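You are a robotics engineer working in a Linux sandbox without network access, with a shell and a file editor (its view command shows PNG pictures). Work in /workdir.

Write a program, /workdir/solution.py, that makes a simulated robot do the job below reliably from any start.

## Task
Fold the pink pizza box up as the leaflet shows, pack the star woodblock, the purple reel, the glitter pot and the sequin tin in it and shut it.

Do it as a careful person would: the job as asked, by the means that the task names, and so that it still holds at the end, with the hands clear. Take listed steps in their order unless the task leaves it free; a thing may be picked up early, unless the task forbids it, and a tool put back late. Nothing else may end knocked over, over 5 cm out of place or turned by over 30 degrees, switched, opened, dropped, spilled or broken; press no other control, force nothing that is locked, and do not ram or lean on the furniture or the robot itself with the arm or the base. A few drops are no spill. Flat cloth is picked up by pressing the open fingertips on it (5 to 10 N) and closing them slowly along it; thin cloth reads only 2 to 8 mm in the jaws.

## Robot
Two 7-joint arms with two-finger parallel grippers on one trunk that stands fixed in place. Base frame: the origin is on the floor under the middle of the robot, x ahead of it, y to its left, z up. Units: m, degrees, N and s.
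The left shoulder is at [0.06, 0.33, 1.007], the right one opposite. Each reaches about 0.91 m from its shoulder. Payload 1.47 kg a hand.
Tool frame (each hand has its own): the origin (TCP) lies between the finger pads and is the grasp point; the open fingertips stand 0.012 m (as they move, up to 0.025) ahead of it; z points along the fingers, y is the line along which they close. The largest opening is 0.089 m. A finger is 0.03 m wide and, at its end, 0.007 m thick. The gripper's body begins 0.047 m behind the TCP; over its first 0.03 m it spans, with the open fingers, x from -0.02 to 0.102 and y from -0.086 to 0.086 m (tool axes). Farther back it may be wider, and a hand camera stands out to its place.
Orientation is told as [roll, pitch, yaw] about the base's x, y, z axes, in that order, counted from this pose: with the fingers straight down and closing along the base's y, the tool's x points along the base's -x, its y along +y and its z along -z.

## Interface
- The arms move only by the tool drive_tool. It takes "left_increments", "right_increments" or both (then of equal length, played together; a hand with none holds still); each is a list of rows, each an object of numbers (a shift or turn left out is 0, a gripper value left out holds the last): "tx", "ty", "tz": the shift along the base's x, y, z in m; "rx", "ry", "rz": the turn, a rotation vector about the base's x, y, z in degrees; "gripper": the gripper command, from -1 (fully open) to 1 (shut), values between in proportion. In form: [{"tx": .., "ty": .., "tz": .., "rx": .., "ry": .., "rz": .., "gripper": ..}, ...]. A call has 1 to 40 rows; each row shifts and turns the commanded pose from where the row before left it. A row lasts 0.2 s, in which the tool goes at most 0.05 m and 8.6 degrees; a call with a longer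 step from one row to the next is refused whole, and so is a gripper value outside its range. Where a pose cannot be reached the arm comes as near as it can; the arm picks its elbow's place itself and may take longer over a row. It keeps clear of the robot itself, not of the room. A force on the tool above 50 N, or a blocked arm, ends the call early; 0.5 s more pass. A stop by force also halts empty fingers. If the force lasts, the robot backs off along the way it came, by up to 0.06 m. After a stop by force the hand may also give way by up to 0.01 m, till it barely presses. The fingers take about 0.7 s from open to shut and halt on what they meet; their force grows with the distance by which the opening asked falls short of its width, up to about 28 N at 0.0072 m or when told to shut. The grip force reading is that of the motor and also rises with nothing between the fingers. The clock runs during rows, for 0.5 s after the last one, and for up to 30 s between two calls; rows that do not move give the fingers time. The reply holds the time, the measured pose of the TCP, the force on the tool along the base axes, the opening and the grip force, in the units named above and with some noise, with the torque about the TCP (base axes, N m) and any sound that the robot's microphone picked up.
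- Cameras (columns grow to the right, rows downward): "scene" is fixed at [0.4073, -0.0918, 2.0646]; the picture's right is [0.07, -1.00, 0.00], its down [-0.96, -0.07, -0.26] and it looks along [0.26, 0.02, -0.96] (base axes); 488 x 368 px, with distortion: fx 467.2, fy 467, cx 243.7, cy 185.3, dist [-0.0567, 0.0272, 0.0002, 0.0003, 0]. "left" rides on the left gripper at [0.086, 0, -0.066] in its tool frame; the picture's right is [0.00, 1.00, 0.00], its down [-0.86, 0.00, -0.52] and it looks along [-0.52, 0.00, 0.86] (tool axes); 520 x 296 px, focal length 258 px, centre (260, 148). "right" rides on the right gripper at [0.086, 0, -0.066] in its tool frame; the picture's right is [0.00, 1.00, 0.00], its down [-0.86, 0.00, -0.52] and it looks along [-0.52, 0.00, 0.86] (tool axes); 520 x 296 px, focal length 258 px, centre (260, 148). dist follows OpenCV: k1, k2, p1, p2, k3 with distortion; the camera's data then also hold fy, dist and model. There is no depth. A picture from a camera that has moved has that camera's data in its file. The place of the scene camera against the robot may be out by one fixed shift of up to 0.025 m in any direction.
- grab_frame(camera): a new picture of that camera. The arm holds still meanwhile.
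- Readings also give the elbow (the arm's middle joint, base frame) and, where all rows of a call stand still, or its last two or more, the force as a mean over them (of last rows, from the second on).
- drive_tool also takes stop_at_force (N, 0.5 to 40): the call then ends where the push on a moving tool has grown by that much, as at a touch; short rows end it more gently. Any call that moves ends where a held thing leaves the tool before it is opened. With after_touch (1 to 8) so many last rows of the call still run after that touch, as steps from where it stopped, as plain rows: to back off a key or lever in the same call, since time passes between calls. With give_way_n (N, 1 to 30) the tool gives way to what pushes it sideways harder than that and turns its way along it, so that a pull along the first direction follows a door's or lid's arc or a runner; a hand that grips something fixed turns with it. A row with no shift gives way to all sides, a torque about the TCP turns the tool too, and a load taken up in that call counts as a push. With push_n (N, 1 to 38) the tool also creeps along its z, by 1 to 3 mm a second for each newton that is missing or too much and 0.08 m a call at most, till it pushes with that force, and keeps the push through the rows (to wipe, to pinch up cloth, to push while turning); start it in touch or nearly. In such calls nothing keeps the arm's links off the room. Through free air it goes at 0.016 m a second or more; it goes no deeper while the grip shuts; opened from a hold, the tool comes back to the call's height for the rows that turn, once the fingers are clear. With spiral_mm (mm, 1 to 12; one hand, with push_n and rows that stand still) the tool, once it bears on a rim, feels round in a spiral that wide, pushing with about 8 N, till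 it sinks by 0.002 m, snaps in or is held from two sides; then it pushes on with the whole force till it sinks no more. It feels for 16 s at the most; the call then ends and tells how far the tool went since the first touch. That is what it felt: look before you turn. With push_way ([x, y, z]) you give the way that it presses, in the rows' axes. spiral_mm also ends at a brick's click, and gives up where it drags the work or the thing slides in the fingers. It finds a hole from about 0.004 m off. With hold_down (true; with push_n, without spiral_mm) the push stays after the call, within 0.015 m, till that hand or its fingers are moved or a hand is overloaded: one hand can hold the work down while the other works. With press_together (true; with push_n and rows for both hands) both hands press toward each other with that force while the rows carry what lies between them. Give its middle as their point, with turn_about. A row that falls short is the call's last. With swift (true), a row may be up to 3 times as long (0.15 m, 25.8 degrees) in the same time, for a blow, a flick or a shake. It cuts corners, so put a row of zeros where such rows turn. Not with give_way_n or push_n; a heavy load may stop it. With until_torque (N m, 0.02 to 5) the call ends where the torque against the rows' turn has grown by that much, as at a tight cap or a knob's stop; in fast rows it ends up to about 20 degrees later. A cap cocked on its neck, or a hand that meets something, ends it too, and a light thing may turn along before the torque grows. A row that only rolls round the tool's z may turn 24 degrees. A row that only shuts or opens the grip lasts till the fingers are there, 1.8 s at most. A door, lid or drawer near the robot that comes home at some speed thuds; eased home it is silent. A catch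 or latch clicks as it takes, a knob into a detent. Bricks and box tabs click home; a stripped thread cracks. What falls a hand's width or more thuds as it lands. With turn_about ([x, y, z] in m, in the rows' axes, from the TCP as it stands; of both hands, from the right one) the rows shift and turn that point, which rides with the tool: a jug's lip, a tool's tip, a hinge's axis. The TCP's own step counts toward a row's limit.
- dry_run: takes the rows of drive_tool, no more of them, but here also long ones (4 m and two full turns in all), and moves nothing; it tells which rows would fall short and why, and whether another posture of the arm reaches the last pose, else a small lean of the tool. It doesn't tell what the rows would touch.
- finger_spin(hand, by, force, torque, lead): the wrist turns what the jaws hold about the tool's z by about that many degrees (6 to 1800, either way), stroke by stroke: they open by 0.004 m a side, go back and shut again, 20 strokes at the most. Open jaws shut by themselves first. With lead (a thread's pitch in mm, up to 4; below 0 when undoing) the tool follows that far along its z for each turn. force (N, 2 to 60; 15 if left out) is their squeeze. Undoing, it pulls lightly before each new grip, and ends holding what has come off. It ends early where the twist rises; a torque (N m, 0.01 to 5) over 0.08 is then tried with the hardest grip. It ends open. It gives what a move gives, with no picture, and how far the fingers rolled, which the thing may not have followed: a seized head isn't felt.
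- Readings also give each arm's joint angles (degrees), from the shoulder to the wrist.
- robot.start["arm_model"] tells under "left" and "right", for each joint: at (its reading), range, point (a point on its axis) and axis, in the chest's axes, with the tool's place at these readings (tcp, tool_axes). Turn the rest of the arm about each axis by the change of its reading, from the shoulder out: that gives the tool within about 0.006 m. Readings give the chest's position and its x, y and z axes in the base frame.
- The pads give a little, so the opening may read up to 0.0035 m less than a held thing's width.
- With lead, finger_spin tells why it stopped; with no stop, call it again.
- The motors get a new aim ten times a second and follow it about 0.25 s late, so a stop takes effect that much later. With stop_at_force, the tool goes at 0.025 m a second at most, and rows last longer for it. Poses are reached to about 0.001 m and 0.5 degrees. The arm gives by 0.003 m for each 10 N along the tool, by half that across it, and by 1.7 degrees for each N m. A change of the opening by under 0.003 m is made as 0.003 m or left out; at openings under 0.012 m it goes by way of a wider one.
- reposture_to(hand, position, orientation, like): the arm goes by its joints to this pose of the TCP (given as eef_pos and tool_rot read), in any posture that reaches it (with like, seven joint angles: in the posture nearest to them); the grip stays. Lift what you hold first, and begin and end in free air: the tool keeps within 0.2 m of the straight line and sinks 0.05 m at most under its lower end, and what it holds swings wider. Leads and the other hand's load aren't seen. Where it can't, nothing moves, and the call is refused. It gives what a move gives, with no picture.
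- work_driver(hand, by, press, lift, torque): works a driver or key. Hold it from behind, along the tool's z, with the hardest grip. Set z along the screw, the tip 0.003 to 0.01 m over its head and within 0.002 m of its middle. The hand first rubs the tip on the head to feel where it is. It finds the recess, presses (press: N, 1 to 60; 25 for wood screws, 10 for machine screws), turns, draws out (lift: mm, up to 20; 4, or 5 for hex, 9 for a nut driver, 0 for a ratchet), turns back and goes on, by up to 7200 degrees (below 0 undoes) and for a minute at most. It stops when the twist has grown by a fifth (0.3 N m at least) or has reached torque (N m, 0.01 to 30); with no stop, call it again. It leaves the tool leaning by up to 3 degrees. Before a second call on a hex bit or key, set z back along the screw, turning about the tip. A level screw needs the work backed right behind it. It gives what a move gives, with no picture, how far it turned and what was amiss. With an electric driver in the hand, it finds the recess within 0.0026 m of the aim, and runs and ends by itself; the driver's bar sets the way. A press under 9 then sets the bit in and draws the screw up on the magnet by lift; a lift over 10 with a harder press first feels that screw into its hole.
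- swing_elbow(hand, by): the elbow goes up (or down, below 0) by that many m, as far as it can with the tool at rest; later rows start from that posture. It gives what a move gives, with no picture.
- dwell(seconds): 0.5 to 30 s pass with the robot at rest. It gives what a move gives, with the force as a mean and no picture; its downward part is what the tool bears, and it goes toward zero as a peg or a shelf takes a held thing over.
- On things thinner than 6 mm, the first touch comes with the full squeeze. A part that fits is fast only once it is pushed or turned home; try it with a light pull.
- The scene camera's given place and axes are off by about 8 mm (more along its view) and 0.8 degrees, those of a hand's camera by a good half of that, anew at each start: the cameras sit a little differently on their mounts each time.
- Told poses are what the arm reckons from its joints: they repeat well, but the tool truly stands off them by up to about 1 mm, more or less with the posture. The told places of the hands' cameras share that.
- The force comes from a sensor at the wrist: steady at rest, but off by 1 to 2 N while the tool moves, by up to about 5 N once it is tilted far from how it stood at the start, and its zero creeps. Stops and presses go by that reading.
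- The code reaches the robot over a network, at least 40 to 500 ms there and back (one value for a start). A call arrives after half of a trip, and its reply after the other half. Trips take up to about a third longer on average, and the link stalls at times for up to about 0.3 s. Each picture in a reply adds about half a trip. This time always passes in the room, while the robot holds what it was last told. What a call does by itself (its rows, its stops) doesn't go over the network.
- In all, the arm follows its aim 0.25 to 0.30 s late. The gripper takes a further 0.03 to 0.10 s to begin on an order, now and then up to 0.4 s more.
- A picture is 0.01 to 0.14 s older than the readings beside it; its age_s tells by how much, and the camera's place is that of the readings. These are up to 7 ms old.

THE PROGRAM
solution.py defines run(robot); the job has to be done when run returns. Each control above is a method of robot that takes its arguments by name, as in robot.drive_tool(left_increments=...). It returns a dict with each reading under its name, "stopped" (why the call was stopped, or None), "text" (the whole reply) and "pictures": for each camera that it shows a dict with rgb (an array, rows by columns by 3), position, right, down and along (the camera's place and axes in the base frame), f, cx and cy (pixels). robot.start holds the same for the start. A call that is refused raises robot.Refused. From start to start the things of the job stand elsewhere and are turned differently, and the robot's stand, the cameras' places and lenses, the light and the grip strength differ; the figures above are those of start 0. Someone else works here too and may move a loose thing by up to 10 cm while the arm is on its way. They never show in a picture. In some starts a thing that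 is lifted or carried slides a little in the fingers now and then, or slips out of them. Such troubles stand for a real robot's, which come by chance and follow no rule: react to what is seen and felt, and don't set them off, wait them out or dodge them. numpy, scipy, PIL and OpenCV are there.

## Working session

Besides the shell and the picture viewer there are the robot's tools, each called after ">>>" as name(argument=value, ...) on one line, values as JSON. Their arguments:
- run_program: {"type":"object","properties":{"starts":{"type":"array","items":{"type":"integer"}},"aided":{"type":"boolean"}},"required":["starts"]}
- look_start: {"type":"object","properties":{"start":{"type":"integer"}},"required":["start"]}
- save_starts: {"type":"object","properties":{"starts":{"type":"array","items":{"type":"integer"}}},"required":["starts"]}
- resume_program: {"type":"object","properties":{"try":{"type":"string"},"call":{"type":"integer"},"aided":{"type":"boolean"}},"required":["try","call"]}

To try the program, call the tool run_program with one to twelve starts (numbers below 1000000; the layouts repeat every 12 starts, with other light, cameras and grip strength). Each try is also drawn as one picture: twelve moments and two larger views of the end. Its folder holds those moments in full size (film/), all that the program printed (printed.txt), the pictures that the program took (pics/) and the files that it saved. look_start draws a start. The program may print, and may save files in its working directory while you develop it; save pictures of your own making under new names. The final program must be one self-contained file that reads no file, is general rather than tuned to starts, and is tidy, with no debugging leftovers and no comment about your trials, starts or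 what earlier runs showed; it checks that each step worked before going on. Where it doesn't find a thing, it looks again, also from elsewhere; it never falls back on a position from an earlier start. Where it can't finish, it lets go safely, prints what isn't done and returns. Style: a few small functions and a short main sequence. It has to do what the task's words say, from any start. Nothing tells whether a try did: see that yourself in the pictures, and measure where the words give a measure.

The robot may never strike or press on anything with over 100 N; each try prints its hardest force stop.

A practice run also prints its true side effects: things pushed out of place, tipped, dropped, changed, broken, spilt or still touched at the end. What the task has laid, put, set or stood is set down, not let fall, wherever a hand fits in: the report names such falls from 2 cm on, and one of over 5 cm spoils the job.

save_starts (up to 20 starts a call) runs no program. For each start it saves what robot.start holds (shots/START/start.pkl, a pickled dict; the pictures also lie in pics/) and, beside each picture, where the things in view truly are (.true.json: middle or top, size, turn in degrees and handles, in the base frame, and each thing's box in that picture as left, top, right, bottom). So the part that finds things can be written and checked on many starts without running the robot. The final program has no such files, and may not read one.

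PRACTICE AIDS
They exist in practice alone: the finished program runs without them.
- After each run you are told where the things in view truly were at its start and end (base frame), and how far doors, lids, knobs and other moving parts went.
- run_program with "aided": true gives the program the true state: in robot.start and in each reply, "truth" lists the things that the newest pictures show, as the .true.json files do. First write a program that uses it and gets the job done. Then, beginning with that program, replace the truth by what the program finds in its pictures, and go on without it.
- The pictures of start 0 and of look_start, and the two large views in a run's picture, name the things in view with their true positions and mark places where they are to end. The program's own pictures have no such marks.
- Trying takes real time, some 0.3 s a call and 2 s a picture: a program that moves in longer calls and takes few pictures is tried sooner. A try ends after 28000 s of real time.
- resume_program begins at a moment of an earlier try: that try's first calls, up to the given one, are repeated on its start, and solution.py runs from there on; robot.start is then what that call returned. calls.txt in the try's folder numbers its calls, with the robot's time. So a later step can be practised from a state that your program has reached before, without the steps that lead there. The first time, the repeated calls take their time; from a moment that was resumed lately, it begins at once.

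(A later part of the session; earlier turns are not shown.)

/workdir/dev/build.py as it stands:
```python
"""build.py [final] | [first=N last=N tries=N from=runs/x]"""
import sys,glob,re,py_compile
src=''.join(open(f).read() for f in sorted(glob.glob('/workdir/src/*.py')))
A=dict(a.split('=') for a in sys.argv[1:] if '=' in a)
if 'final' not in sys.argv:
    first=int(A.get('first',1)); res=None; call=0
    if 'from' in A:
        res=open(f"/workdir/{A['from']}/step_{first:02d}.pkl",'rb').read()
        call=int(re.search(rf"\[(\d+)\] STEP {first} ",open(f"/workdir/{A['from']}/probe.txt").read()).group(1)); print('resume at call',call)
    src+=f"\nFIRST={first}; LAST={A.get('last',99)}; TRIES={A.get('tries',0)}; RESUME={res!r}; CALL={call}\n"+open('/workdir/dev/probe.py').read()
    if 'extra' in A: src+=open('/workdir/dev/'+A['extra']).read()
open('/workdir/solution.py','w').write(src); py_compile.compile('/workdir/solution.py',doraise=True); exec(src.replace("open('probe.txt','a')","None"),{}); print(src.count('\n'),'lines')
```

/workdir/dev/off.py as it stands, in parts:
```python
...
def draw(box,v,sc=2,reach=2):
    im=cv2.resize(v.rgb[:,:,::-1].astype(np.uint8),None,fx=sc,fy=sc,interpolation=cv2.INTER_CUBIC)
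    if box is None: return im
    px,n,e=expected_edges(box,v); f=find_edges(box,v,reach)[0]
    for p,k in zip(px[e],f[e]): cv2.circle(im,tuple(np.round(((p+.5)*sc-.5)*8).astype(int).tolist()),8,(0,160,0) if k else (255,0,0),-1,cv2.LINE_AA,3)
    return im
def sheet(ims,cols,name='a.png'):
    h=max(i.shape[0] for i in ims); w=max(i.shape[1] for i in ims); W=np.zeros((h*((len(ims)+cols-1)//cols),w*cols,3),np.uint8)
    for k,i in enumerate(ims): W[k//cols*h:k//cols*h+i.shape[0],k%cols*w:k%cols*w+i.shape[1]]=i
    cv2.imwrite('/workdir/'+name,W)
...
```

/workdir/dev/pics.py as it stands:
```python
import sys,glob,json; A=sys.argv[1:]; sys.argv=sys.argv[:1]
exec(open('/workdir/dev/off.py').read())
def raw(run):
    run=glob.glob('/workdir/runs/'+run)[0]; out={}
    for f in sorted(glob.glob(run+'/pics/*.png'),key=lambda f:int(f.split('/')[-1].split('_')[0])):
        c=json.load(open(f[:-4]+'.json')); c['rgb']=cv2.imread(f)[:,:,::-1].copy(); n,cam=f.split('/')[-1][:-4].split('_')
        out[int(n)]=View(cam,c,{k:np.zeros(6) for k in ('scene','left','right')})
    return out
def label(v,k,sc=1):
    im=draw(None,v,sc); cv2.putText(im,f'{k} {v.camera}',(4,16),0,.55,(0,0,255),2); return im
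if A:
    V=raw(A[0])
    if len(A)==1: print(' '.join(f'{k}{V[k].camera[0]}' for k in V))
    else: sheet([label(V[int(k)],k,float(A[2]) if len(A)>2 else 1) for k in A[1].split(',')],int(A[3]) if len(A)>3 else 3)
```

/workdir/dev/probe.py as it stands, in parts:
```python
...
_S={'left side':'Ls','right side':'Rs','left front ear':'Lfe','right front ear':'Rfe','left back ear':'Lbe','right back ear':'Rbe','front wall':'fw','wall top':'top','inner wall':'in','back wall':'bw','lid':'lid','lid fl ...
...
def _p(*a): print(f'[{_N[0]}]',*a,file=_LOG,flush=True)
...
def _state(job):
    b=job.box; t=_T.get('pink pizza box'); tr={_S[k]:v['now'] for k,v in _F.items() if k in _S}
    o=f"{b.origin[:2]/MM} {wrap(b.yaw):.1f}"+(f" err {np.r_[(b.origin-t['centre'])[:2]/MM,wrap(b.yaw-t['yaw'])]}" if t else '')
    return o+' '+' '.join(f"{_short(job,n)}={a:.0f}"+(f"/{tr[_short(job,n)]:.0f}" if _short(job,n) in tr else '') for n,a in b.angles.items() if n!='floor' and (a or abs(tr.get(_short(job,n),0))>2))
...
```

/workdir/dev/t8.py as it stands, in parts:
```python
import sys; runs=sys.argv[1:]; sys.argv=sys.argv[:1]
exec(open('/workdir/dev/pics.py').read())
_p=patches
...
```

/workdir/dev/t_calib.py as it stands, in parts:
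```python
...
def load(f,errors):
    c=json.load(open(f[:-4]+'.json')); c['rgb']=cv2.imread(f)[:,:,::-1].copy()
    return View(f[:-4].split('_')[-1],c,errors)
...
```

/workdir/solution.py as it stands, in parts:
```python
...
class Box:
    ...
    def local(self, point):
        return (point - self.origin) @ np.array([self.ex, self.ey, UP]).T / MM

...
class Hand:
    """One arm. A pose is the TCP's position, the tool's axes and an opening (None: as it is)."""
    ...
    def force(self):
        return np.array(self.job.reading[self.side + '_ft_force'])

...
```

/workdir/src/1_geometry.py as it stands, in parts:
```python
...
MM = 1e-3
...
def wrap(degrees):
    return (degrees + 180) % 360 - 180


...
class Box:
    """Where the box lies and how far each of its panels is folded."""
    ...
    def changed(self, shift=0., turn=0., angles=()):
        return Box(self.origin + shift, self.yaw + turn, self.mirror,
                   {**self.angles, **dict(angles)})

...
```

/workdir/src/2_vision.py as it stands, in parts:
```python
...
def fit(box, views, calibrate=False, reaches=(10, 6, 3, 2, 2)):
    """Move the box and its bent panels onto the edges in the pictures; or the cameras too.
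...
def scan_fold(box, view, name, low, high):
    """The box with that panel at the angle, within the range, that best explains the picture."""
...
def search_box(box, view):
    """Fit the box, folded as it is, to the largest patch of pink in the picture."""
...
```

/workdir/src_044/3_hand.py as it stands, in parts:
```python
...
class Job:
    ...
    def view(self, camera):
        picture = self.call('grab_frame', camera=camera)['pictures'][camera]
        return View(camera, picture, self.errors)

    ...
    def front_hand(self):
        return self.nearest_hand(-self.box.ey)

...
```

View /workdir/a.png

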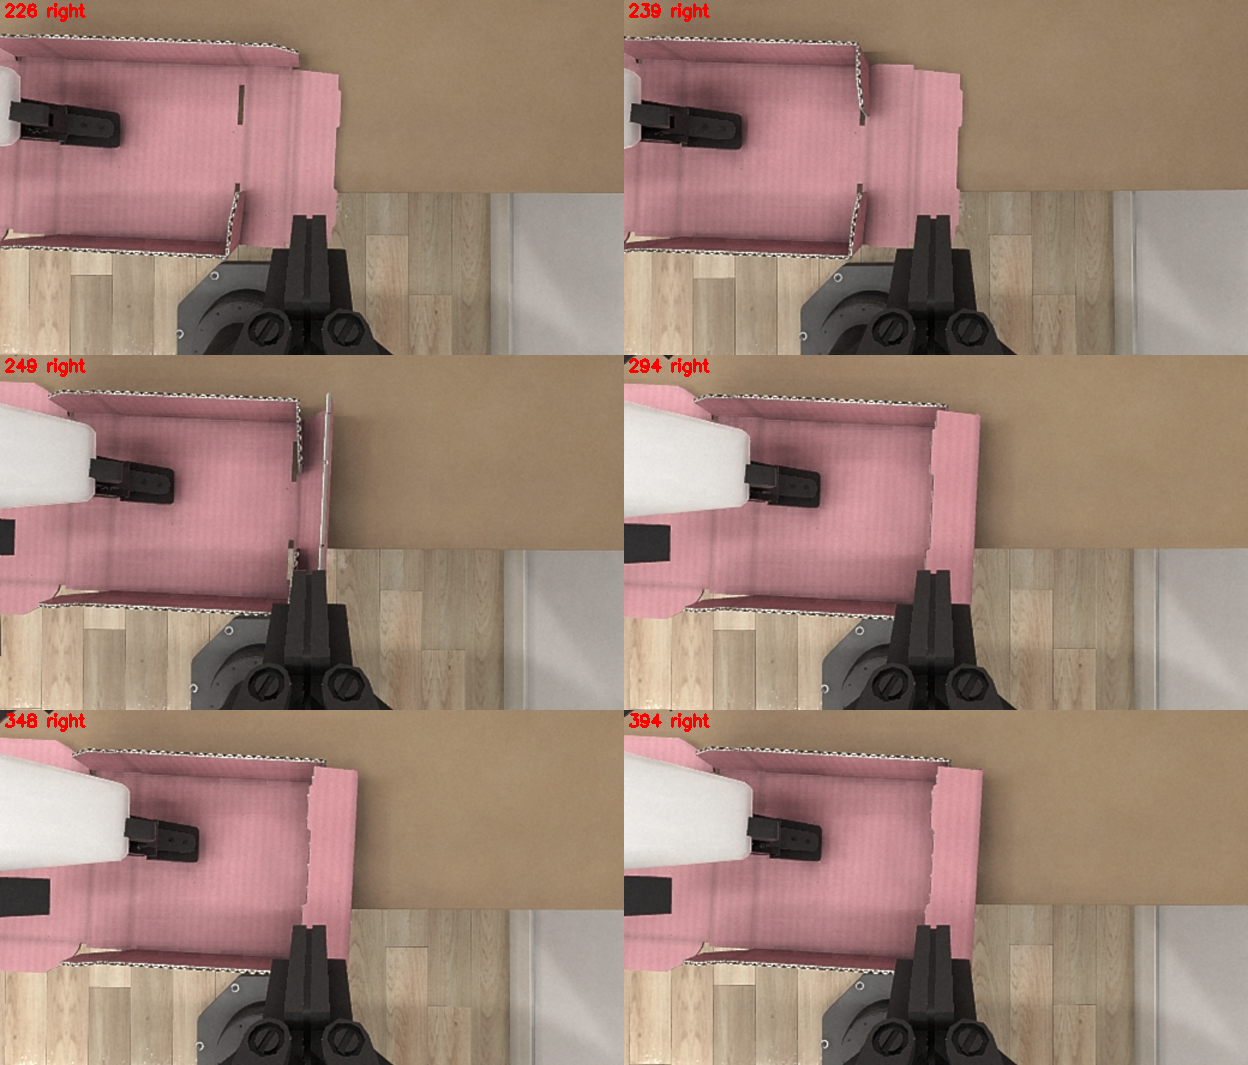

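```bash
cd /workdir; cp solution.py dev/final_045.py; cp -r src src_045; cat > dev/x_lock.py <<'EOF'

# extra: log the hand and the true angles during the lock
_drive=Hand.drive
def _d(self,rows,**k):
    r=_drive(self,rows,**k)
    if _STEP[0]==11:
        b=self.job.box; tr={_S[n]:round(v['now']) for n,v in _F.items() if n in _S}
        _p('    drv',self.side,'tip',b.local(self.tip),'open',self.opening,'F',np.array([self.force@b.ex,self.force@b.ey,self.force[2]]),tr)
    return r
Hand.drive=_d
EOF
python3 dev/build.py first=1 last=11 tries=1 extra=x_lock.py
```

```text
1483 lines
```

>>> resume_program(try="045_start22", call=1, aided=true)

```text
start 22: the program crashed; ended at 495 s after 244 calls; force stops 0; side effects: none; picture: runs/046_start22/film.png
truly, at the start (base frame, m): pink pizza box middle [0.655, 0.031, 0.741], turned 169.0 degrees; star woodblock middle [0.769, 0.324, 0.752], turned -120.0 degrees; pink pizza box inside top [0.655, 0.029, 0.743], turned 169.0 degrees; purple reel middle [0.611, 0.269, 0.75], turned 140.0 degrees; glitter pot middle [0.691, 0.261, 0.752], turned -27.0 degrees; sequin tin middle [0.825, -0.307, 0.75], turned -12.0 degrees; pink pizza box right lid wing middle [0.526, -0.157, 0.741], turned to 0.0 degrees (shut 90.0, open 0.0); pink pizza box right front ear middle [0.577, 0.155, 0.741], turned to 0.0 degrees (shut 90.0, open 0.0); pink pizza box right back ear middle [0.537, -0.053, 0.741], turned to 0.0 degrees (shut 90.0, open 0.0); pink pizza box lid middle [0.616, -0.172, 0.741], turned to 0.0 degrees (shut 90.0, open 0.0); pink pizza box lid flap middle [0.598, -0.266, 0.741], turned to 0.0 degrees (shut 90.0, open 0.0); pink pizza box right side middle [0.556, 0.05, 0.741], turned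 to 0.0 degrees (shut 90.0, open 0.0); pink pizza box inner wall middle [0.683, 0.179, 0.741], turned to 0.0 degrees (shut 90.0, open 0.0); pink pizza box wall top middle [0.679, 0.157, 0.741], turned to 0.0 degrees (shut 90.0, open 0.0); pink pizza box back wall middle [0.635, -0.073, 0.741], turned to -0.0 degrees (shut 90.0, open 0.0); pink pizza box front wall middle [0.675, 0.135, 0.741], turned to -0.0 degrees (shut 90.0, open 0.0)
truly, at the end (base frame, m): pink pizza box middle [0.512, -0.066, 0.741], turned -3.0 degrees; star woodblock middle [0.769, 0.324, 0.752], turned -120.0 degrees; pink pizza box inside top [0.512, -0.064, 0.743], turned -3.0 degrees; purple reel middle [0.57, 0.352, 0.75], turned 150.0 degrees; glitter pot middle [0.691, 0.261, 0.752], turned -27.0 degrees; sequin tin middle [0.825, -0.307, 0.75], turned -12.0 degrees; pink pizza box wall top middle [0.509, -0.149, 0.78], turned to 82.0 degrees (shut 90.0, open 0.0); pink pizza box left front ear middle [0.45, -0.147, 0.761], turned to 89.5 degrees (shut 90.0, open 0.0); pink pizza box inner wall middle [0.509, -0.146, 0.762], turned to 96.8 degrees (shut 90.0, open 0.0); pink pizza box front wall middle [0.508, -0.153, 0.761], turned to 89.2 degrees (shut 90.0, open 0.0); pink pizza box left side middle [0.43, -0.062, 0.761], turned to 88.3 degrees (shut 90.0, open 0.0); pink pizza box right front ear middle [0.567, -0.152, 0.761], turned to 89.5 degrees (shut 90.0, open 0.0); pink pizza box right side middle [0.594, -0.07, 0.761], turned to 88.3 degrees (shut 90.0, open 0.0); pink pizza box left back ear middle [0.432, 0.043, 0.76], turned to -8.1 degrees (shut 90.0, open 0.0); pink pizza box back wall middle [0.517, 0.04, 0.742], turned to 0.0 degrees (shut 90.0, open 0.0); pink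 pizza box right back ear middle [0.604, 0.035, 0.76], turned to -13.5 degrees (shut 90.0, open 0.0)
truly, parts that move: pink pizza box right lid wing turns from 90 (shut) to 0 (open) degrees: 0 at the start, 0 to 0 on the way, 0 at the end; pink pizza box right front ear turns from 90 (shut) to 0 (open) degrees: 0 at the start, -28.3 to 164.9 on the way, 89.5 at the end; pink pizza box right back ear turns from 90 (shut) to 0 (open) degrees: 0 at the start, -28.2 to 0.1 on the way, -13.5 at the end; pink pizza box lid turns from 90 (shut) to 0 (open) degrees: 0 at the start, -0.2 to 0 on the way, -0.1 at the end; pink pizza box lid flap turns from 90 (shut) to 0 (open) degrees: 0 at the start, 0 to 0 on the way, 0 at the end; pink pizza box right side turns from 90 (shut) to 0 (open) degrees: 0 at the start, 0 to 146.3 on the way, 88.3 at the end; pink pizza box inner wall turns from 90 (shut) to 0 (open) degrees: 0 at the start, 0 to 109 on the way, 96.8 at the end; pink pizza box wall top turns from 90 (shut) to 0 (open) degrees: 0 at the start, 0 to 98.2 on the way, 82 at the end
Traceback (most recent call last):
  File "solution.py", line 1401, in run
    pack_box(job)
    ~~~~~~~~^^^^^
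  File "solution.py", line 1388, in pack_box
    if name not in packed:
       ^^^^^^^^^^^^^^^^^^
TypeError: argument of type 'NoneType' is not iterable
```

```bash
cd /workdir; grep -n "STEP" runs/046_start22/probe.txt | tr '\n' ' '; awk '/STEP 8 /,0' runs/046_start22/probe.txt | cut -c1-230; sed -n 195,226p runs/045_start22/calls.txt | tr '\n' ';'
```

```text
1:[0] STEP 1 finding the blank [] t=4 3:[22] STEP 2 bringing the blank to the edge [] t=36 7:[83] STEP 3 making room [False] t=135 8:[84] STEP 4 folding the first side [1] t=135 11:[111] STEP 5 making room [False] t=211 12:[114] STEP 6 turning the blank [np.float64(0.0)] t=214 14:[128] STEP 7 folding the second side [-1] t=242 17:[153] STEP 8 folding the front ears ['front ear', -1] t=316 20:[195] STEP 9 folding the front ears ['front ear', 1] t=394 22:[208] STEP 10 raising the front wall [] t=422 24:[217] STEP 11 locking the front wall [] t=447 [153] STEP 8 folding the front ears ['front ear', -1] t=316
[184]   inspect q0.86 [520.3 -69.4] -2.5 err [0.3 1.6 0.5] Ls=86/85 Lfe=-9/-8 Lbe=-8/-8 Rs=88/87 Rfe=-13/-14 Rbe=-14/-14
[195]   inspect q0.86 [520.3 -69.1] -2.5 err [ 1.3  0.9 -0.5] Ls=87/85 Lfe=85/85 Lbe=-9/-8 Rs=88/87 Rfe=-13/-14 Rbe=-14/-14
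[195] STEP 9 folding the front ears ['front ear', 1] t=394
[208]   inspect q0.85 [520. -69.] -2.5 err [ 1.   1.  -0.5] Ls=87/85 Lfe=85/85 Lbe=-9/-8 Rs=89/88 Rfe=87/87 Rbe=-14/-14
[208] STEP 10 raising the front wall [] t=422
[217]   inspect q0.69 [519.7 -68.3] -2.5 err [ 0.7  1.7 -0.5] fw=51/51 top=46/42 in=0/3 Ls=87/85 Lfe=91/85 Lbe=-9/-8 Rs=88/88 Rfe=87/87 Rbe=-14/-14
[217] STEP 11 locking the front wall [] t=447
[218]     drv right tip [   0.2 -136.5   56.2] open 0.0446 F [-1.1  1.   0.2] {'in': 3, 'top': 42, 'bw': 0, 'fw': 51, 'Rs': 88, 'Rbe': -14, 'Rfe': 87, 'Lfe': 85, 'Ls': 85, 'Lbe': -8}
[219]     drv right tip [   0.1 -136.8   41.7] open 0.0454 F [-0.9  1.3  0.5] {'in': 3, 'top': 42, 'bw': 0, 'fw': 51, 'Rs': 88, 'Rbe': -14, 'Lfe': 85, 'Rfe': 87, 'Ls': 85, 'Lbe': -8}
[220]     drv right tip [  0.5 -77.1  20.8] open 0.0241 F [-1.7 -1.4  6. ] {'top': 98, 'fw': 90, 'in': 38, 'Rfe': 90, 'Lfe': 93, 'bw': 0, 'Rs': 90, 'Rbe': -14, 'Ls': 91, 'Lbe': -8}
[221]     drv right tip [  1.  -75.4   6.8] open 0.0281 F [-0.3 -2.6  7. ] {'in': 51, 'top': 98, 'fw': 91, 'Rfe': 90, 'Lfe': 91, 'bw': 0, 'Rs': 90, 'Rbe': -14, 'Ls': 91, 'Lbe': -8}
[222]     drv right tip [  0.6 -76.3   6. ] open 0.0259 F [ 0.7 -3.2  6.5] {'in': 55, 'top': 98, 'fw': 91, 'Rfe': 90, 'Lfe': 90, 'bw': 0, 'Rs': 90, 'Rbe': -14, 'Ls': 91, 'Lbe': -8}
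[223]     drv right tip [  0.3 -77.2   5.9] open 0.0245 F [ 1.  -2.8  6.6] {'in': 58, 'top': 97, 'fw': 89, 'Rfe': 90, 'Lfe': 90, 'bw': 0, 'Rs': 90, 'Rbe': -14, 'Ls': 90, 'Lbe': -8}
[224]     drv right tip [  0.3 -77.6   6. ] open 0.0241 F [ 2.8 -2.6  5.3] {'in': 61, 'top': 96, 'fw': 89, 'Rfe': 89, 'Lfe': 89, 'bw': 0, 'Rs': 90, 'Rbe': -14, 'Ls': 90, 'Lbe': -8}
[225]     drv right tip [  0.1 -78.8   6. ] open 0.0212 F [ 4.1 -1.4  4.9] {'in': 75, 'top': 86, 'fw': 89, 'Rfe': 89, 'Lfe': 89, 'bw': 0, 'Rs': 89, 'Rbe': -14, 'Ls': 89, 'Lbe': -8}
[226]     drv right tip [  0.2 -80.6   5.9] open 0.0176 F [2.7 0.4 5.3] {'in': 91, 'top': 76, 'fw': 90, 'Rfe': 90, 'Lfe': 90, 'bw': 0, 'Rs': 88, 'Rbe': -14, 'Ls': 88, 'Lbe': -8}
[227]     drv right tip [  0.  -84.5   6.1] open 0.0094 F [ 2.4 -4.3  6. ] {'in': 109, 'top': 71, 'fw': 90, 'Rfe': 90, 'Lfe': 90, 'bw': 0, 'Rs': 88, 'Rbe': -14, 'Ls': 88, 'Lbe': -8}
[228]     drv right tip [ -0.4 -84.4   6.4] open 0.0295 F [-0.4 -0.1  0.6] {'in': 103, 'top': 76, 'fw': 89, 'Rfe': 90, 'Lfe': 90, 'bw': 0, 'Rs': 88, 'Rbe': -14, 'Ls': 88, 'Lbe': -8}
[229]     drv right tip [ -2.8 -79.3  56.3] open 0.0 F [-0.4  0.4  0.1] {'top': 77, 'in': 101, 'fw': 89, 'bw': 0, 'Rs': 88, 'Lfe': 90, 'Rfe': 90, 'Rbe': -14, 'Ls': 88, 'Lbe': -8}
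[230]     drv right tip [ -1.2 -82.5  51.9] open 0.0 F [-0.6  0.4  0. ] {'top': 78, 'in': 101, 'fw': 89, 'bw': 0, 'Lfe': 90, 'Rs': 88, 'Rfe': 90, 'Rbe': -14, 'Ls': 88, 'Lbe': -8}
[231]     drv right tip [  1.  -82.   52.3] open 0.0 F [-0.5  0.5 -0.1] {'top': 78, 'in': 101, 'fw': 89, 'bw': 0, 'Rfe': 90, 'Rs': 88, 'Lfe': 90, 'Rbe': -14, 'Ls': 88, 'Lbe': -8}
[232]    >> heard: click, click
[232]     drv right tip [  0.8 -81.9  42.1] open 0.0 F [-0.4  0.4  0.7] {'top': 81, 'in': 98, 'fw': 89, 'bw': 0, 'Rfe': 90, 'Lfe': 90, 'Rs': 88, 'Rbe': -14, 'Ls': 88, 'Lbe': -8}
[233]     drv right tip [  1.4 -81.6  41.3] open 0.0 F [-5.9  0.4 15.3] {'top': 82, 'in': 97, 'fw': 89, 'bw': 0, 'Rfe': 90, 'Lfe': 90, 'Rs': 88, 'Rbe': -14, 'Ls': 88, 'Lbe': -8}
[234]     drv right tip [  0.4 -81.7  46.8] open 0.0 F [-0.5  0.3  0. ] {'top': 82, 'in': 97, 'fw': 89, 'bw': 0, 'Rfe': 90, 'Lfe': 90, 'Rs': 88, 'Rbe': -14, 'Ls': 88, 'Lbe': -8}
[235]     drv right tip [  1.  -82.  106.8] open 0.0 F [-0.2  0.8  0. ] {'bw': 0, 'Rs': 88, 'top': 82, 'Rbe': -14, 'Ls': 88, 'in': 97, 'fw': 89, 'Lbe': -8, 'Rfe': 90, 'Lfe': 90}
[236]     drv right tip [-47.4 -82.2 159.8] open 0.0 F [-0.3  0.4  0. ] {'bw': 0, 'Rs': 88, 'Rbe': -14, 'Ls': 88, 'Lbe': -8, 'in': 97, 'top': 82, 'fw': 89, 'Rfe': 90, 'Lfe': 90}
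[237]     drv right tip [-46.7 -81.1 157.4] open 0.0 F [-0.4  0.4  0.6] {'bw': 0, 'Rs': 88, 'Rbe': -14, 'Ls': 88, 'Lbe': -8, 'in': 97, 'top': 82, 'fw': 89, 'Rfe': 90, 'Lfe': 90}
[238]     drv right tip [-46.2 -82.3 158.9] open 0.0 F [-0.7  0.5  0.2] {'bw': 0, 'Rs': 88, 'Rbe': -14, 'Ls': 88, 'Lbe': -8, 'in': 97, 'top': 82, 'fw': 89, 'Rfe': 90, 'Lfe': 90}
[239]     drv right tip [-46.2 -82.3 158.8] open 0.0 F [-0.4  0.6  0.2] {'bw': 0, 'Rs': 88, 'Rbe': -14, 'Ls': 88, 'Lbe': -8, 'in': 97, 'top': 82, 'fw': 89, 'Rfe': 90, 'Lfe': 90}
[240]   inspect q0.75 [519.7 -69.2] -2.5 err [0.7 0.8 0.5] fw=90/89 top=82/82 in=97/97 Ls=89/88 Lfe=89/90 Lbe=-8/-8 Rs=89/88 Rfe=89/90 Rbe=-13/-14
[241]     drv left tip [12.4 32.5  3.9] open 0.0 F [ 4.1 -2.4 12.6] {'bw': 0, 'Rs': 88, 'Rbe': -14, 'Ls': 88, 'Lbe': -8, 'in': 97, 'top': 82, 'fw': 89, 'Rfe': 90, 'Lfe': 90}
[242]     drv left tip [ 6.7 35.2 54.4] open 0.0 F [ 0.1 -0.3 -0.3] {'bw': 0, 'Rs': 88, 'Rbe': -14, 'Ls': 88, 'Lbe': -8, 'top': 82, 'in': 97, 'fw': 89, 'Rfe': 90, 'Lfe': 90}
[243]     drv left tip [  6.5  35.4 200.1] open 0.0 F [-0.4 -0.4 -0.2] {'top': 82, 'Lfe': 90, 'in': 97, 'fw': 89, 'Ls': 88, 'Rfe': 90, 'Rs': 88, 'Rbe': -14, 'bw': 0, 'Lbe': -8}
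195 398.7 s drive_tool;196 406.0 s drive_tool;197 407.8 s drive_tool;198 408.9 s drive_tool;199 410.7 s drive_tool;200 412.2 s drive_tool;201 413.9 s drive_tool;202 417.9 s drive_tool;203 418.8 s drive_tool;204 418.9 s grab_frame;205 422.3 s drive_tool;206 425.0 s drive_tool;207 431.5 s drive_tool;208 436.6 s drive_tool;209 439.6 s drive_tool;210 440.5 s drive_tool;211 443.0 s drive_tool;212 443.8 s drive_tool;213 444.0 s grab_frame;214 447.6 s drive_tool;215 448.9 s drive_tool;216 449.7 s drive_tool;217 456.4 s drive_tool;218 458.4 s drive_tool;219 459.9 s drive_tool;220 461.4 s drive_tool;221 462.8 s drive_tool;222 464.3 s drive_tool;223 465.8 s drive_tool;224 467.4 s drive_tool;225 469.1 s drive_tool;226 470.6 s drive_tool;
```

```bash
cd /workdir; cp dev/x_lock.py dev/x_lock2.py; cat >> dev/x_lock2.py <<'EOF'
_lock=lock_front
def lock_front(job):
    if not hasattr(job,'once'):
        job.once=1
        v=job.view(job.front_hand.side)
        job.box,q=fit(job.box,[v],reaches=(20,10,8,4,2,2)); _p('refit',q,_state(job))
    _lock(job)
def pack_box(job): pass
EOF
python3 dev/build.py first=11 last=11 tries=1 from=runs/046_start22 extra=x_lock2.py
```

```text
resume at call 217
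1491 lines
```

>>> resume_program(try="045_start22", call=213, aided=true)

```text
start 22: the program ran to its end; ended at 505 s after 34 calls; force stops 0; side effects: none; picture: runs/047_start22/film.png
truly, at the start (base frame, m): pink pizza box middle [0.655, 0.031, 0.741], turned 169.0 degrees; star woodblock middle [0.769, 0.324, 0.752], turned -120.0 degrees; pink pizza box inside top [0.655, 0.029, 0.743], turned 169.0 degrees; purple reel middle [0.611, 0.269, 0.75], turned 140.0 degrees; glitter pot middle [0.691, 0.261, 0.752], turned -27.0 degrees; sequin tin middle [0.825, -0.307, 0.75], turned -12.0 degrees; pink pizza box right lid wing middle [0.526, -0.157, 0.741], turned to 0.0 degrees (shut 90.0, open 0.0); pink pizza box right front ear middle [0.577, 0.155, 0.741], turned to 0.0 degrees (shut 90.0, open 0.0); pink pizza box right back ear middle [0.537, -0.053, 0.741], turned to 0.0 degrees (shut 90.0, open 0.0); pink pizza box lid middle [0.616, -0.172, 0.741], turned to 0.0 degrees (shut 90.0, open 0.0); pink pizza box lid flap middle [0.598, -0.266, 0.741], turned to 0.0 degrees (shut 90.0, open 0.0); pink pizza box right side middle [0.556, 0.05, 0.741], turned to 0.0 degrees (shut 90.0, open 0.0); pink pizza box inner wall middle [0.683, 0.179, 0.741], turned to 0.0 degrees (shut 90.0, open 0.0); pink pizza box wall top middle [0.679, 0.157, 0.741], turned to 0.0 degrees (shut 90.0, open 0.0); pink pizza box back wall middle [0.635, -0.073, 0.741], turned to -0.0 degrees (shut 90.0, open 0.0); pink pizza box front wall middle [0.675, 0.135, 0.741], turned to -0.0 degrees (shut 90.0, open 0.0)
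truly, at the end (base frame, m): pink pizza box middle [0.511, -0.065, 0.741], turned -3.0 degrees; star woodblock middle [0.769, 0.324, 0.752], turned -120.0 degrees; pink pizza box inside top [0.512, -0.063, 0.743], turned -3.0 degrees; purple reel middle [0.571, 0.352, 0.75], turned 149.0 degrees; glitter pot middle [0.691, 0.261, 0.752], turned -27.0 degrees; sequin tin middle [0.825, -0.307, 0.75], turned -12.0 degrees; pink pizza box lid flap middle [0.525, 0.237, 0.742], turned to 0.0 degrees (shut 90.0, open 0.0); pink pizza box left front ear middle [0.448, -0.147, 0.762], turned to 84.9 degrees (shut 90.0, open 0.0); pink pizza box wall top middle [0.506, -0.175, 0.775], turned to 37.2 degrees (shut 90.0, open 0.0); pink pizza box left lid wing middle [0.43, 0.148, 0.742], turned to 0.0 degrees (shut 90.0, open 0.0); pink pizza box inner wall middle [0.507, -0.157, 0.786], turned to 67.8 degrees (shut 90.0, open 0.0); pink pizza box front wall middle [0.507, -0.163, 0.757], turned to 52.0 degrees (shut 90.0, open 0.0); pink pizza box lid middle [0.521, 0.141, 0.742], turned to -0.0 degrees (shut 90.0, open 0.0); pink pizza box right front ear middle [0.568, -0.152, 0.763], turned to 85.5 degrees (shut 90.0, open 0.0); pink pizza box left side middle [0.429, -0.061, 0.761], turned to 85.4 degrees (shut 90.0, open 0.0)
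truly, parts that move: pink pizza box right lid wing turns from 90 (shut) to 0 (open) degrees: 0 at the start, 0 to 0 on the way, 0 at the end; pink pizza box right front ear turns from 90 (shut) to 0 (open) degrees: 0 at the start, -14.5 to 162.3 on the way, 85.5 at the end; pink pizza box right back ear turns from 90 (shut) to 0 (open) degrees: 0 at the start, -14.5 to 0 on the way, -0.4 at the end; pink pizza box lid turns from 90 (shut) to 0 (open) degrees: 0 at the start, -0.1 to 0.2 on the way, -0 at the end; pink pizza box lid flap turns from 90 (shut) to 0 (open) degrees: 0 at the start, 0 to 0 on the way, 0 at the end; pink pizza box right side turns from 90 (shut) to 0 (open) degrees: 0 at the start, 0 to 141.1 on the way, 84.3 at the end; pink pizza box inner wall turns from 90 (shut) to 0 (open) degrees: 0 at the start, 0 to 119.8 on the way, 67.8 at the end; pink pizza box wall top turns from 90 (shut) to 0 (open) degrees: 0 at the start, 0 to 68.9 on the way, 37.2 at the end
locking the front wall: the tabs did not click into their slots
Not done: locking the front wall, and what comes after it.
```

```bash
cd /workdir; cut -c1-230 runs/047_start22/probe.txt
```

```text
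[217] STEP 11 locking the front wall [] t=444
[218] refit 0.6207951070336392 [518.4 -64.7] -2.5 err [ 0.4  5.3 -0.5] fw=51/51 top=40/36 in=0/8 Ls=87/84 Lfe=94/85 Lbe=-9/-8 Rs=84/84 Rfe=82/86 Rbe=-11/-0
[219]     drv right tip [  -0.2 -137.    56.1] open 0.0454 F [-0.8  1.4 -0.1] {'in': 8, 'top': 36, 'bw': 0, 'fw': 51, 'Rs': 84, 'Rbe': 0, 'Lfe': 85, 'Rfe': 86, 'Ls': 84, 'Lbe': -8}
[220]     drv right tip [  -0.3 -136.7   41.4] open 0.0454 F [-0.7  1.   0.5] {'in': 8, 'top': 36, 'fw': 51, 'bw': 0, 'Rs': 84, 'Rbe': 0, 'Lfe': 85, 'Rfe': 86, 'Ls': 84, 'Lbe': -8}
[221]     drv right tip [  2.3 -80.4  21.1] open 0.0241 F [-1.9 -7.1  8.9] {'top': 66, 'in': 74, 'fw': 91, 'Rfe': 94, 'bw': 0, 'Lfe': 94, 'Rs': 86, 'Rbe': 0, 'Ls': 86, 'Lbe': -8}
[222]     drv right tip [ -0.3 -77.1   4.9] open 0.0317 F [-1.8 -9.9  7.8] {'in': 86, 'top': 52, 'fw': 89, 'Lfe': 90, 'Rfe': 91, 'bw': 0, 'Rs': 85, 'Rbe': 0, 'Ls': 86, 'Lbe': -8}
[223]     drv right tip [ -0.5 -78.1   4.2] open 0.0284 F [ -0.8 -12.8   5.6] {'in': 95, 'fw': 90, 'top': 50, 'Lfe': 90, 'Rfe': 91, 'bw': 0, 'Rs': 85, 'Rbe': 0, 'Ls': 86, 'Lbe': -8}
[224]     drv right tip [ -0.8 -78.2   4.2] open 0.0248 F [ -0.5 -14.5   2.6] {'in': 102, 'fw': 90, 'top': 50, 'Lfe': 91, 'Rfe': 91, 'bw': 0, 'Rs': 85, 'Rbe': 0, 'Ls': 86, 'Lbe': -8}
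[225]     drv right tip [ -0.9 -79.    4.1] open 0.022 F [ -0.2 -15.   -1.2] {'in': 106, 'fw': 90, 'top': 51, 'Lfe': 90, 'Rfe': 91, 'bw': 0, 'Rs': 85, 'Rbe': 0, 'Ls': 86, 'Lbe': -8}
[226]     drv right tip [ -0.6 -79.9   4.2] open 0.0187 F [ -0.3 -13.3  -4.9] {'in': 110, 'fw': 90, 'top': 52, 'Lfe': 90, 'Rfe': 90, 'bw': 0, 'Rs': 86, 'Rbe': 0, 'Ls': 86, 'Lbe': -8}
[227]     drv right tip [ -0.5 -81.4   4.2] open 0.0148 F [ -0.6 -12.3  -6.8] {'in': 115, 'fw': 90, 'top': 54, 'Lfe': 90, 'Rfe': 90, 'bw': 0, 'Rs': 87, 'Rbe': 0, 'Ls': 87, 'Lbe': -8}
[228]     drv right tip [ -0.6 -82.8   4.2] open 0.0094 F [ -0.9 -15.   -6. ] {'in': 120, 'fw': 91, 'top': 60, 'Lfe': 90, 'Rfe': 90, 'bw': 0, 'Rs': 87, 'Rbe': 0, 'Ls': 87, 'Lbe': -8}
[229]     drv right tip [ -1.4 -82.3   4.8] open 0.031 F [-1.4  2.9  0.1] {'in': 103, 'fw': 88, 'top': 55, 'Lfe': 89, 'Rfe': 89, 'bw': 0, 'Rs': 87, 'Rbe': 0, 'Ls': 87, 'Lbe': -8}
[230]     drv right tip [  2.2 -71.3  67.1] open 0.0 F [-0.7  0.2  0. ] {'in': 68, 'bw': 0, 'top': 37, 'fw': 52, 'Rs': 84, 'Rbe': 0, 'Rfe': 86, 'Lfe': 85, 'Ls': 85, 'Lbe': -8}
[231]     drv right tip [ -0.3 -81.7  52. ] open 0.0 F [-0.5  0.1  0.6] {'in': 70, 'top': 37, 'fw': 52, 'bw': 0, 'Lfe': 85, 'Rfe': 86, 'Rs': 84, 'Rbe': 0, 'Ls': 85, 'Lbe': -8}
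[232]     drv right tip [  0.1 -81.2  44.8] open 0.0 F [-0.9  0.5  1.3] {'in': 79, 'top': 41, 'fw': 51, 'bw': 0, 'Rfe': 86, 'Lfe': 85, 'Rs': 84, 'Rbe': 0, 'Ls': 85, 'Lbe': -8}
[233]     drv right tip [  0.6 -78.3  40.2] open 0.0 F [-4.8  2.3 12.6] {'in': 84, 'top': 42, 'fw': 55, 'bw': 0, 'Rfe': 90, 'Lfe': 87, 'Rs': 90, 'Rbe': 0, 'Ls': 90, 'Lbe': -8}
[234]     drv right tip [ -0.1 -81.1  46.1] open 0.0 F [-0.7 -0.   0.6] {'in': 76, 'top': 41, 'fw': 52, 'bw': 0, 'Lfe': 85, 'Rfe': 86, 'Rs': 84, 'Rbe': 0, 'Ls': 86, 'Lbe': -8}
[235]     drv right tip [ -0.  -80.9 106. ] open 0.0 F [-0.4  0.4  0.1] {'bw': 0, 'Rs': 84, 'in': 68, 'Rbe': 0, 'top': 37, 'Ls': 85, 'fw': 52, 'Lbe': -8, 'Rfe': 86, 'Lfe': 85}
[236]     drv right tip [-44.5 -82.7  52. ] open 0.0 F [-0.3 -0.1  1.1] {'in': 70, 'Lfe': 85, 'bw': 0, 'top': 38, 'fw': 52, 'Rs': 84, 'Rbe': 0, 'Ls': 85, 'Lbe': -8, 'Rfe': 86}
[237]     drv right tip [-45.1 -82.5  44.7] open 0.0 F [-0.3 -0.2  1. ] {'Lfe': 85, 'in': 78, 'top': 41, 'bw': 0, 'fw': 51, 'Rs': 84, 'Rbe': 0, 'Ls': 85, 'Rfe': 86, 'Lbe': -8}
[238]     drv right tip [-45.3 -79.4  40.5] open 0.0 F [-3.9  2.1 12.1] {'Lfe': 87, 'in': 84, 'top': 42, 'bw': 0, 'fw': 55, 'Rs': 90, 'Rbe': 0, 'Ls': 90, 'Rfe': 90, 'Lbe': -8}
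[239]     drv right tip [-44.6 -83.2  46.9] open 0.0 F [-0.7 -0.1  0.3] {'Lfe': 85, 'in': 75, 'top': 41, 'bw': 0, 'fw': 51, 'Rs': 84, 'Rbe': 0, 'Ls': 85, 'Rfe': 86, 'Lbe': -8}
[240]     drv right tip [-44.8 -82.6 106.5] open 0.0 F [-0.6  0.4  0.6] {'bw': 0, 'Rs': 84, 'Rbe': 0, 'in': 68, 'Ls': 85, 'Lfe': 85, 'top': 37, 'Lbe': -8, 'fw': 51, 'Rfe': 86}
[241]     drv right tip [ 45.  -82.5  52. ] open 0.0 F [-0.6 -0.3  0.4] {'Rfe': 86, 'in': 70, 'bw': 0, 'top': 38, 'fw': 52, 'Rs': 84, 'Rbe': 0, 'Ls': 85, 'Lbe': -8, 'Lfe': 85}
[242]     drv right tip [ 44.6 -82.1  45. ] open 0.0 F [-0.4  0.2  0.7] {'Rfe': 86, 'in': 78, 'top': 41, 'bw': 0, 'fw': 52, 'Rs': 84, 'Rbe': 0, 'Ls': 85, 'Lfe': 85, 'Lbe': -8}
[243]     drv right tip [ 44.8 -78.   39.9] open 0.0 F [-4.1  1.3 14.2] {'Rfe': 91, 'in': 84, 'top': 42, 'bw': 0, 'fw': 56, 'Rs': 90, 'Rbe': 0, 'Ls': 90, 'Lfe': 87, 'Lbe': -8}
[244]     drv right tip [ 44.7 -82.4  43.3] open 0.0 F [-0.8  0.4  0.9] {'Rfe': 86, 'in': 80, 'top': 42, 'bw': 0, 'fw': 52, 'Rs': 87, 'Rbe': 0, 'Ls': 87, 'Lfe': 85, 'Lbe': -8}
[245]     drv right tip [ 45.  -82.  104.7] open 0.0 F [-0.2  0.4  0.1] {'bw': 0, 'Rs': 84, 'Rbe': 0, 'in': 68, 'Rfe': 86, 'top': 37, 'Ls': 85, 'Lbe': -8, 'fw': 52, 'Lfe': 85}
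[245] !!!! the tabs did not click into their slots [[17.0, 35.3, 14.9, 111.4, 55.7, 27.3, -22.6], [151.9, -28.3, -125.9, 109.9, -27.8, 55.7, 41.5]]
[246]     drv right tip [ 44.7 -82.3 194.9] open 0.0 F [-0.4  0.3 -0.1] {'bw': 0, 'Rs': 84, 'Rbe': 0, 'Ls': 85, 'Lbe': -8, 'Rfe': 86, 'in': 68, 'fw': 52, 'Lfe': 85, 'top': 37}
[248]     drv left tip [13.5 30.5  4.3] open 0.0 F [ 4.1 -1.2 10.8] {'bw': 0, 'Rs': 84, 'Rbe': 0, 'Ls': 85, 'Lbe': -8, 'Rfe': 86, 'in': 68, 'fw': 52, 'Lfe': 85, 'top': 37}
[249]     drv left tip [ 6.9 31.4 54.6] open 0.0 F [-0.4 -0.3 -0.3] {'bw': 0, 'Rs': 84, 'Rbe': 0, 'Ls': 85, 'Lbe': -8, 'in': 68, 'Rfe': 86, 'fw': 52, 'Lfe': 85, 'top': 37}
[250]     drv left tip [  7.   31.8 200.4] open 0.0 F [-0.3 -0.4 -0.2] {'Rs': 84, 'Rbe': 0, 'in': 68, 'Ls': 85, 'bw': 0, 'Lbe': -8, 'Rfe': 86, 'top': 37, 'Lfe': 85, 'fw': 52}
```

```bash
cd /workdir; cat dev/off.py; cat > dev/t9.py <<'EOF'
import sys,pickle; sys.argv=sys.argv[:1]
exec(open('/workdir/dev/pics.py').read())
np.set_printoptions(precision=1,suppress=True,linewidth=200)
V=raw('045_start22')
b,errors,edge,H=pickle.load(open('/workdir/runs/046_start22/step_08.pkl','rb'))
for v in V.values(): v.errors=errors
box=Box(b['origin'],b['yaw'],b['mirror'],b['angles'])
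def show(tag,box,q): print(tag,box.origin[:2]/MM,round(wrap(box.yaw),1),f'q{q:.2f}',{n:round(a) for n,a in box.angles.items() if a})
box=box.changed(angles={('back ear',1):-1,('front ear',1):-1,('side',1):84})
box,q=search_box(box,V[203]); show('scene',box,q)
box,q=fit(box,[V[212]],reaches=(8,4,2,2)); show(212,box,q); ims=[draw(box,V[212],1.2)]
for k,folds in ((226,[(('front ear',-1),-20,130)]),(239,[(('front ear',1),-20,130)]),(249,[('front wall',0,90),('wall top',0,100)]),(294,[])):
    if k==249: box=box.changed(angles={'front wall':52,'wall top':46})
    for n,lo,hi in folds: box=scan_fold(box,V[k],n,lo,hi)
    box,q=fit(box,[V[k]],reaches=(8,4,2,2)); show(k,box,q); ims.append(draw(box,V[k],1.2))
sheet(ims,2)
EOF
python3 dev/t9.py
```

```text
import sys,glob,json,time,pickle,numpy as np,cv2
exec(''.join(open(f).read() for f in sorted(glob.glob('/workdir/src/*.py'))))
np.set_printoptions(precision=1,suppress=True,linewidth=200)
def shots(run):
    run=glob.glob('/workdir/runs/'+run)[0]
    S=sorted(glob.glob(run+'/state_*.pkl'),key=lambda f:int(f.split('_')[-2])); P=sorted([f for f in glob.glob(run+'/pics/*.png') if '/000_' not in f],key=lambda f:int(f.split('/')[-1].split('_')[0]))
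    P=P[-len(S):]; out={}
    for s,f in zip(S,P):
        T,b,errors,edge=pickle.load(open(s,'rb')); c=json.load(open(f[:-4]+'.json')); c['rgb']=cv2.imread(f)[:,:,::-1].copy()
        v=View(f[:-4].split('_')[-1],c,errors); assert v.camera in s
        v.T,v.box,v.edge=T,Box(b['origin'],b['yaw'],b['mirror'],b['angles']),edge; out[int(s.split('_')[-2])]=v
    return out
def draw(box,v,sc=2,reach=2):
    im=cv2.resize(v.rgb[:,:,::-1].astype(np.uint8),None,fx=sc,fy=sc,interpolation=cv2.INTER_CUBIC)
    if box is None: return im
    px,n,e=expected_edges(box,v); f=find_edges(box,v,reach)[0]
    for p,k in zip(px[e],f[e]): cv2.circle(im,tuple(np.round(((p+.5)*sc-.5)*8).astype(int).tolist()),8,(0,160,0) if k else (255,0,0),-1,cv2.LINE_AA,3)
    return im
def sheet(ims,cols,name='a.png'):
    h=max(i.shape[0] for i in ims); w=max(i.shape[1] for i in ims); W=np.zeros((h*((len(ims)+cols-1)//cols),w*cols,3),np.uint8)
    for k,i in enumerate(ims): W[k//cols*h:k//cols*h+i.shape[0],k%cols*w:k%cols*w+i.shape[1]]=i
    cv2.imwrite('/workdir/'+name,W)
if __name__=='__main__' and len(sys.argv)>2:
    V=shots(sys.argv[1]); ks=[max(k for k in V if k<=int(a)) for a in sys.argv[2].split(',')]; print(ks); sc=float(sys.argv[3]) if len(sys.argv)>3 else 1
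    sheet([draw(V[k].box if len(sys.argv)>4 else None,V[k],sc) for k in ks],min(len(ks),3 if sc<=1.2 else 2))
scene [520.1 -68.4] -1.7 q0.77 {('side', -1): 85, ('front ear', -1): -4, ('back ear', -1): -2, ('side', 1): 90, ('front ear', 1): 4, ('back ear', 1): -1}
212 [519.4 -69.4] -2.6 q0.78 {('side', -1): 86, ('front ear', -1): -9, ('back ear', -1): -8, ('side', 1): 85, ('front ear', 1): 0, ('back ear', 1): 2}
226 [519.1 -69.1] -2.6 q0.79 {('side', -1): 87, ('front ear', -1): 85, ('back ear', -1): -9, ('side', 1): 85, ('front ear', 1): -1, ('back ear', 1): 1}
239 [518.8 -68.8] -2.5 q0.80 {('side', -1): 87, ('front ear', -1): 85, ('back ear', -1): -10, ('side', 1): 85, ('front ear', 1): 85, ('back ear', 1): 1}
249 [518.9 -65.9] -2.4 q0.67 {'front wall': 45, 'wall top': 52, ('side', -1): 86, ('front ear', -1): 89, ('back ear', -1): -9, ('side', 1): 85, ('front ear', 1): 83, ('back ear', 1): 3}
294 [515.5 -65.6] -2.9 q0.64 {'front wall': 47, 'wall top': 49, ('side', -1): 86, ('front ear', -1): 90, ('back ear', -1): -8, ('side', 1): 86, ('front ear', 1): 83, ('back ear', 1): 1}
```

```bash
cd /workdir; python3 dev/pics.py 045_start12; tail -n 30 runs/045_start12/calls.txt | tr '\n' ';'
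```

```text
0r 4s 5s 9r 13r 18r 23r 27s 33l 37l 50s 55l 59l 63s 64s 68l 71l 85s 98s 109s 110s 114l 119l 124l 127l 134r 138r 142r 147r 150s 154r 157r 169s 172l 176l 190s 199l 214l 222s 226r 236s 245r 261r 277s 286s 294l 307l 321l 332l 353l 369s 378s 388r 399r 408r 419r 431r 444r 456r 464l 495s 499l 501s 504r 506s 509r 511s 515r
437 1050.7 s drive_tool;438 1052.5 s drive_tool;439 1053.8 s drive_tool;440 1055.6 s drive_tool;441 1058.2 s reposture_to;442 1062.2 s drive_tool;443 1064.2 s drive_tool;444 1066.9 s reposture_to;445 1067.5 s grab_frame;446 1071.8 s drive_tool;447 1073.9 s drive_tool;448 1075.1 s drive_tool;449 1075.6 s grab_frame;450 1079.1 s reposture_to;451 1079.5 s grab_frame;452 1083.6 s drive_tool;453 1084.8 s drive_tool;454 1085.4 s grab_frame;455 1088.1 s reposture_to;456 1088.6 s grab_frame;457 1092.8 s drive_tool;458 1094.0 s drive_tool;459 1094.6 s grab_frame;460 1097.2 s reposture_to;461 1097.8 s grab_frame;462 1101.8 s drive_tool;463 1103.1 s drive_tool;464 1104.4 s drive_tool;465 1105.0 s grab_frame;466 1107.7 s reposture_to;
```

View /workdir/runs/045_start12/film.png

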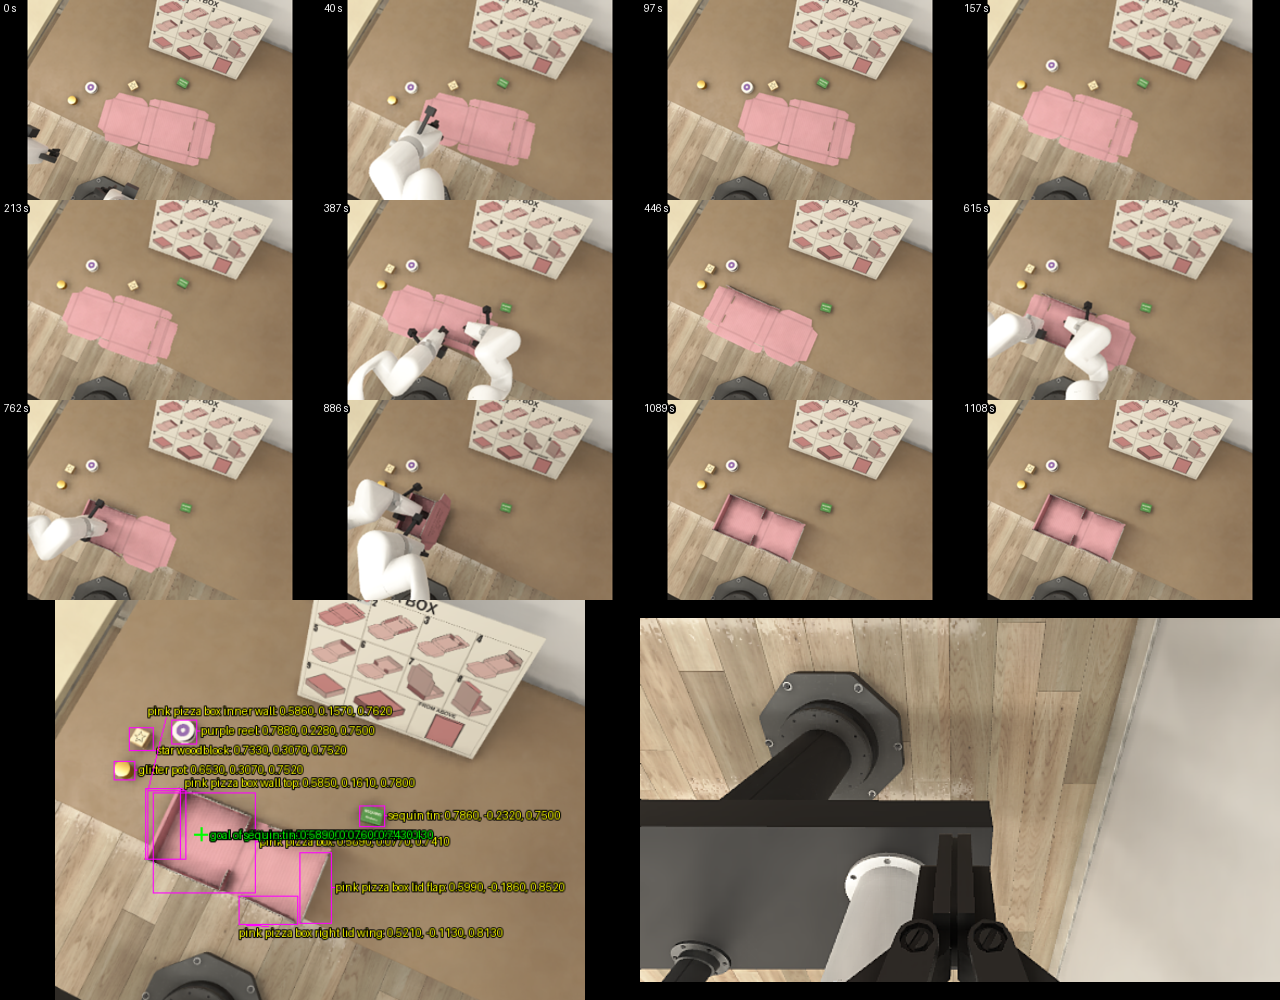

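```bash
cd /workdir; python3 dev/pics.py 045_start12 456,464,495,499,504,515 1.2 2
```

```text
(no output)
```

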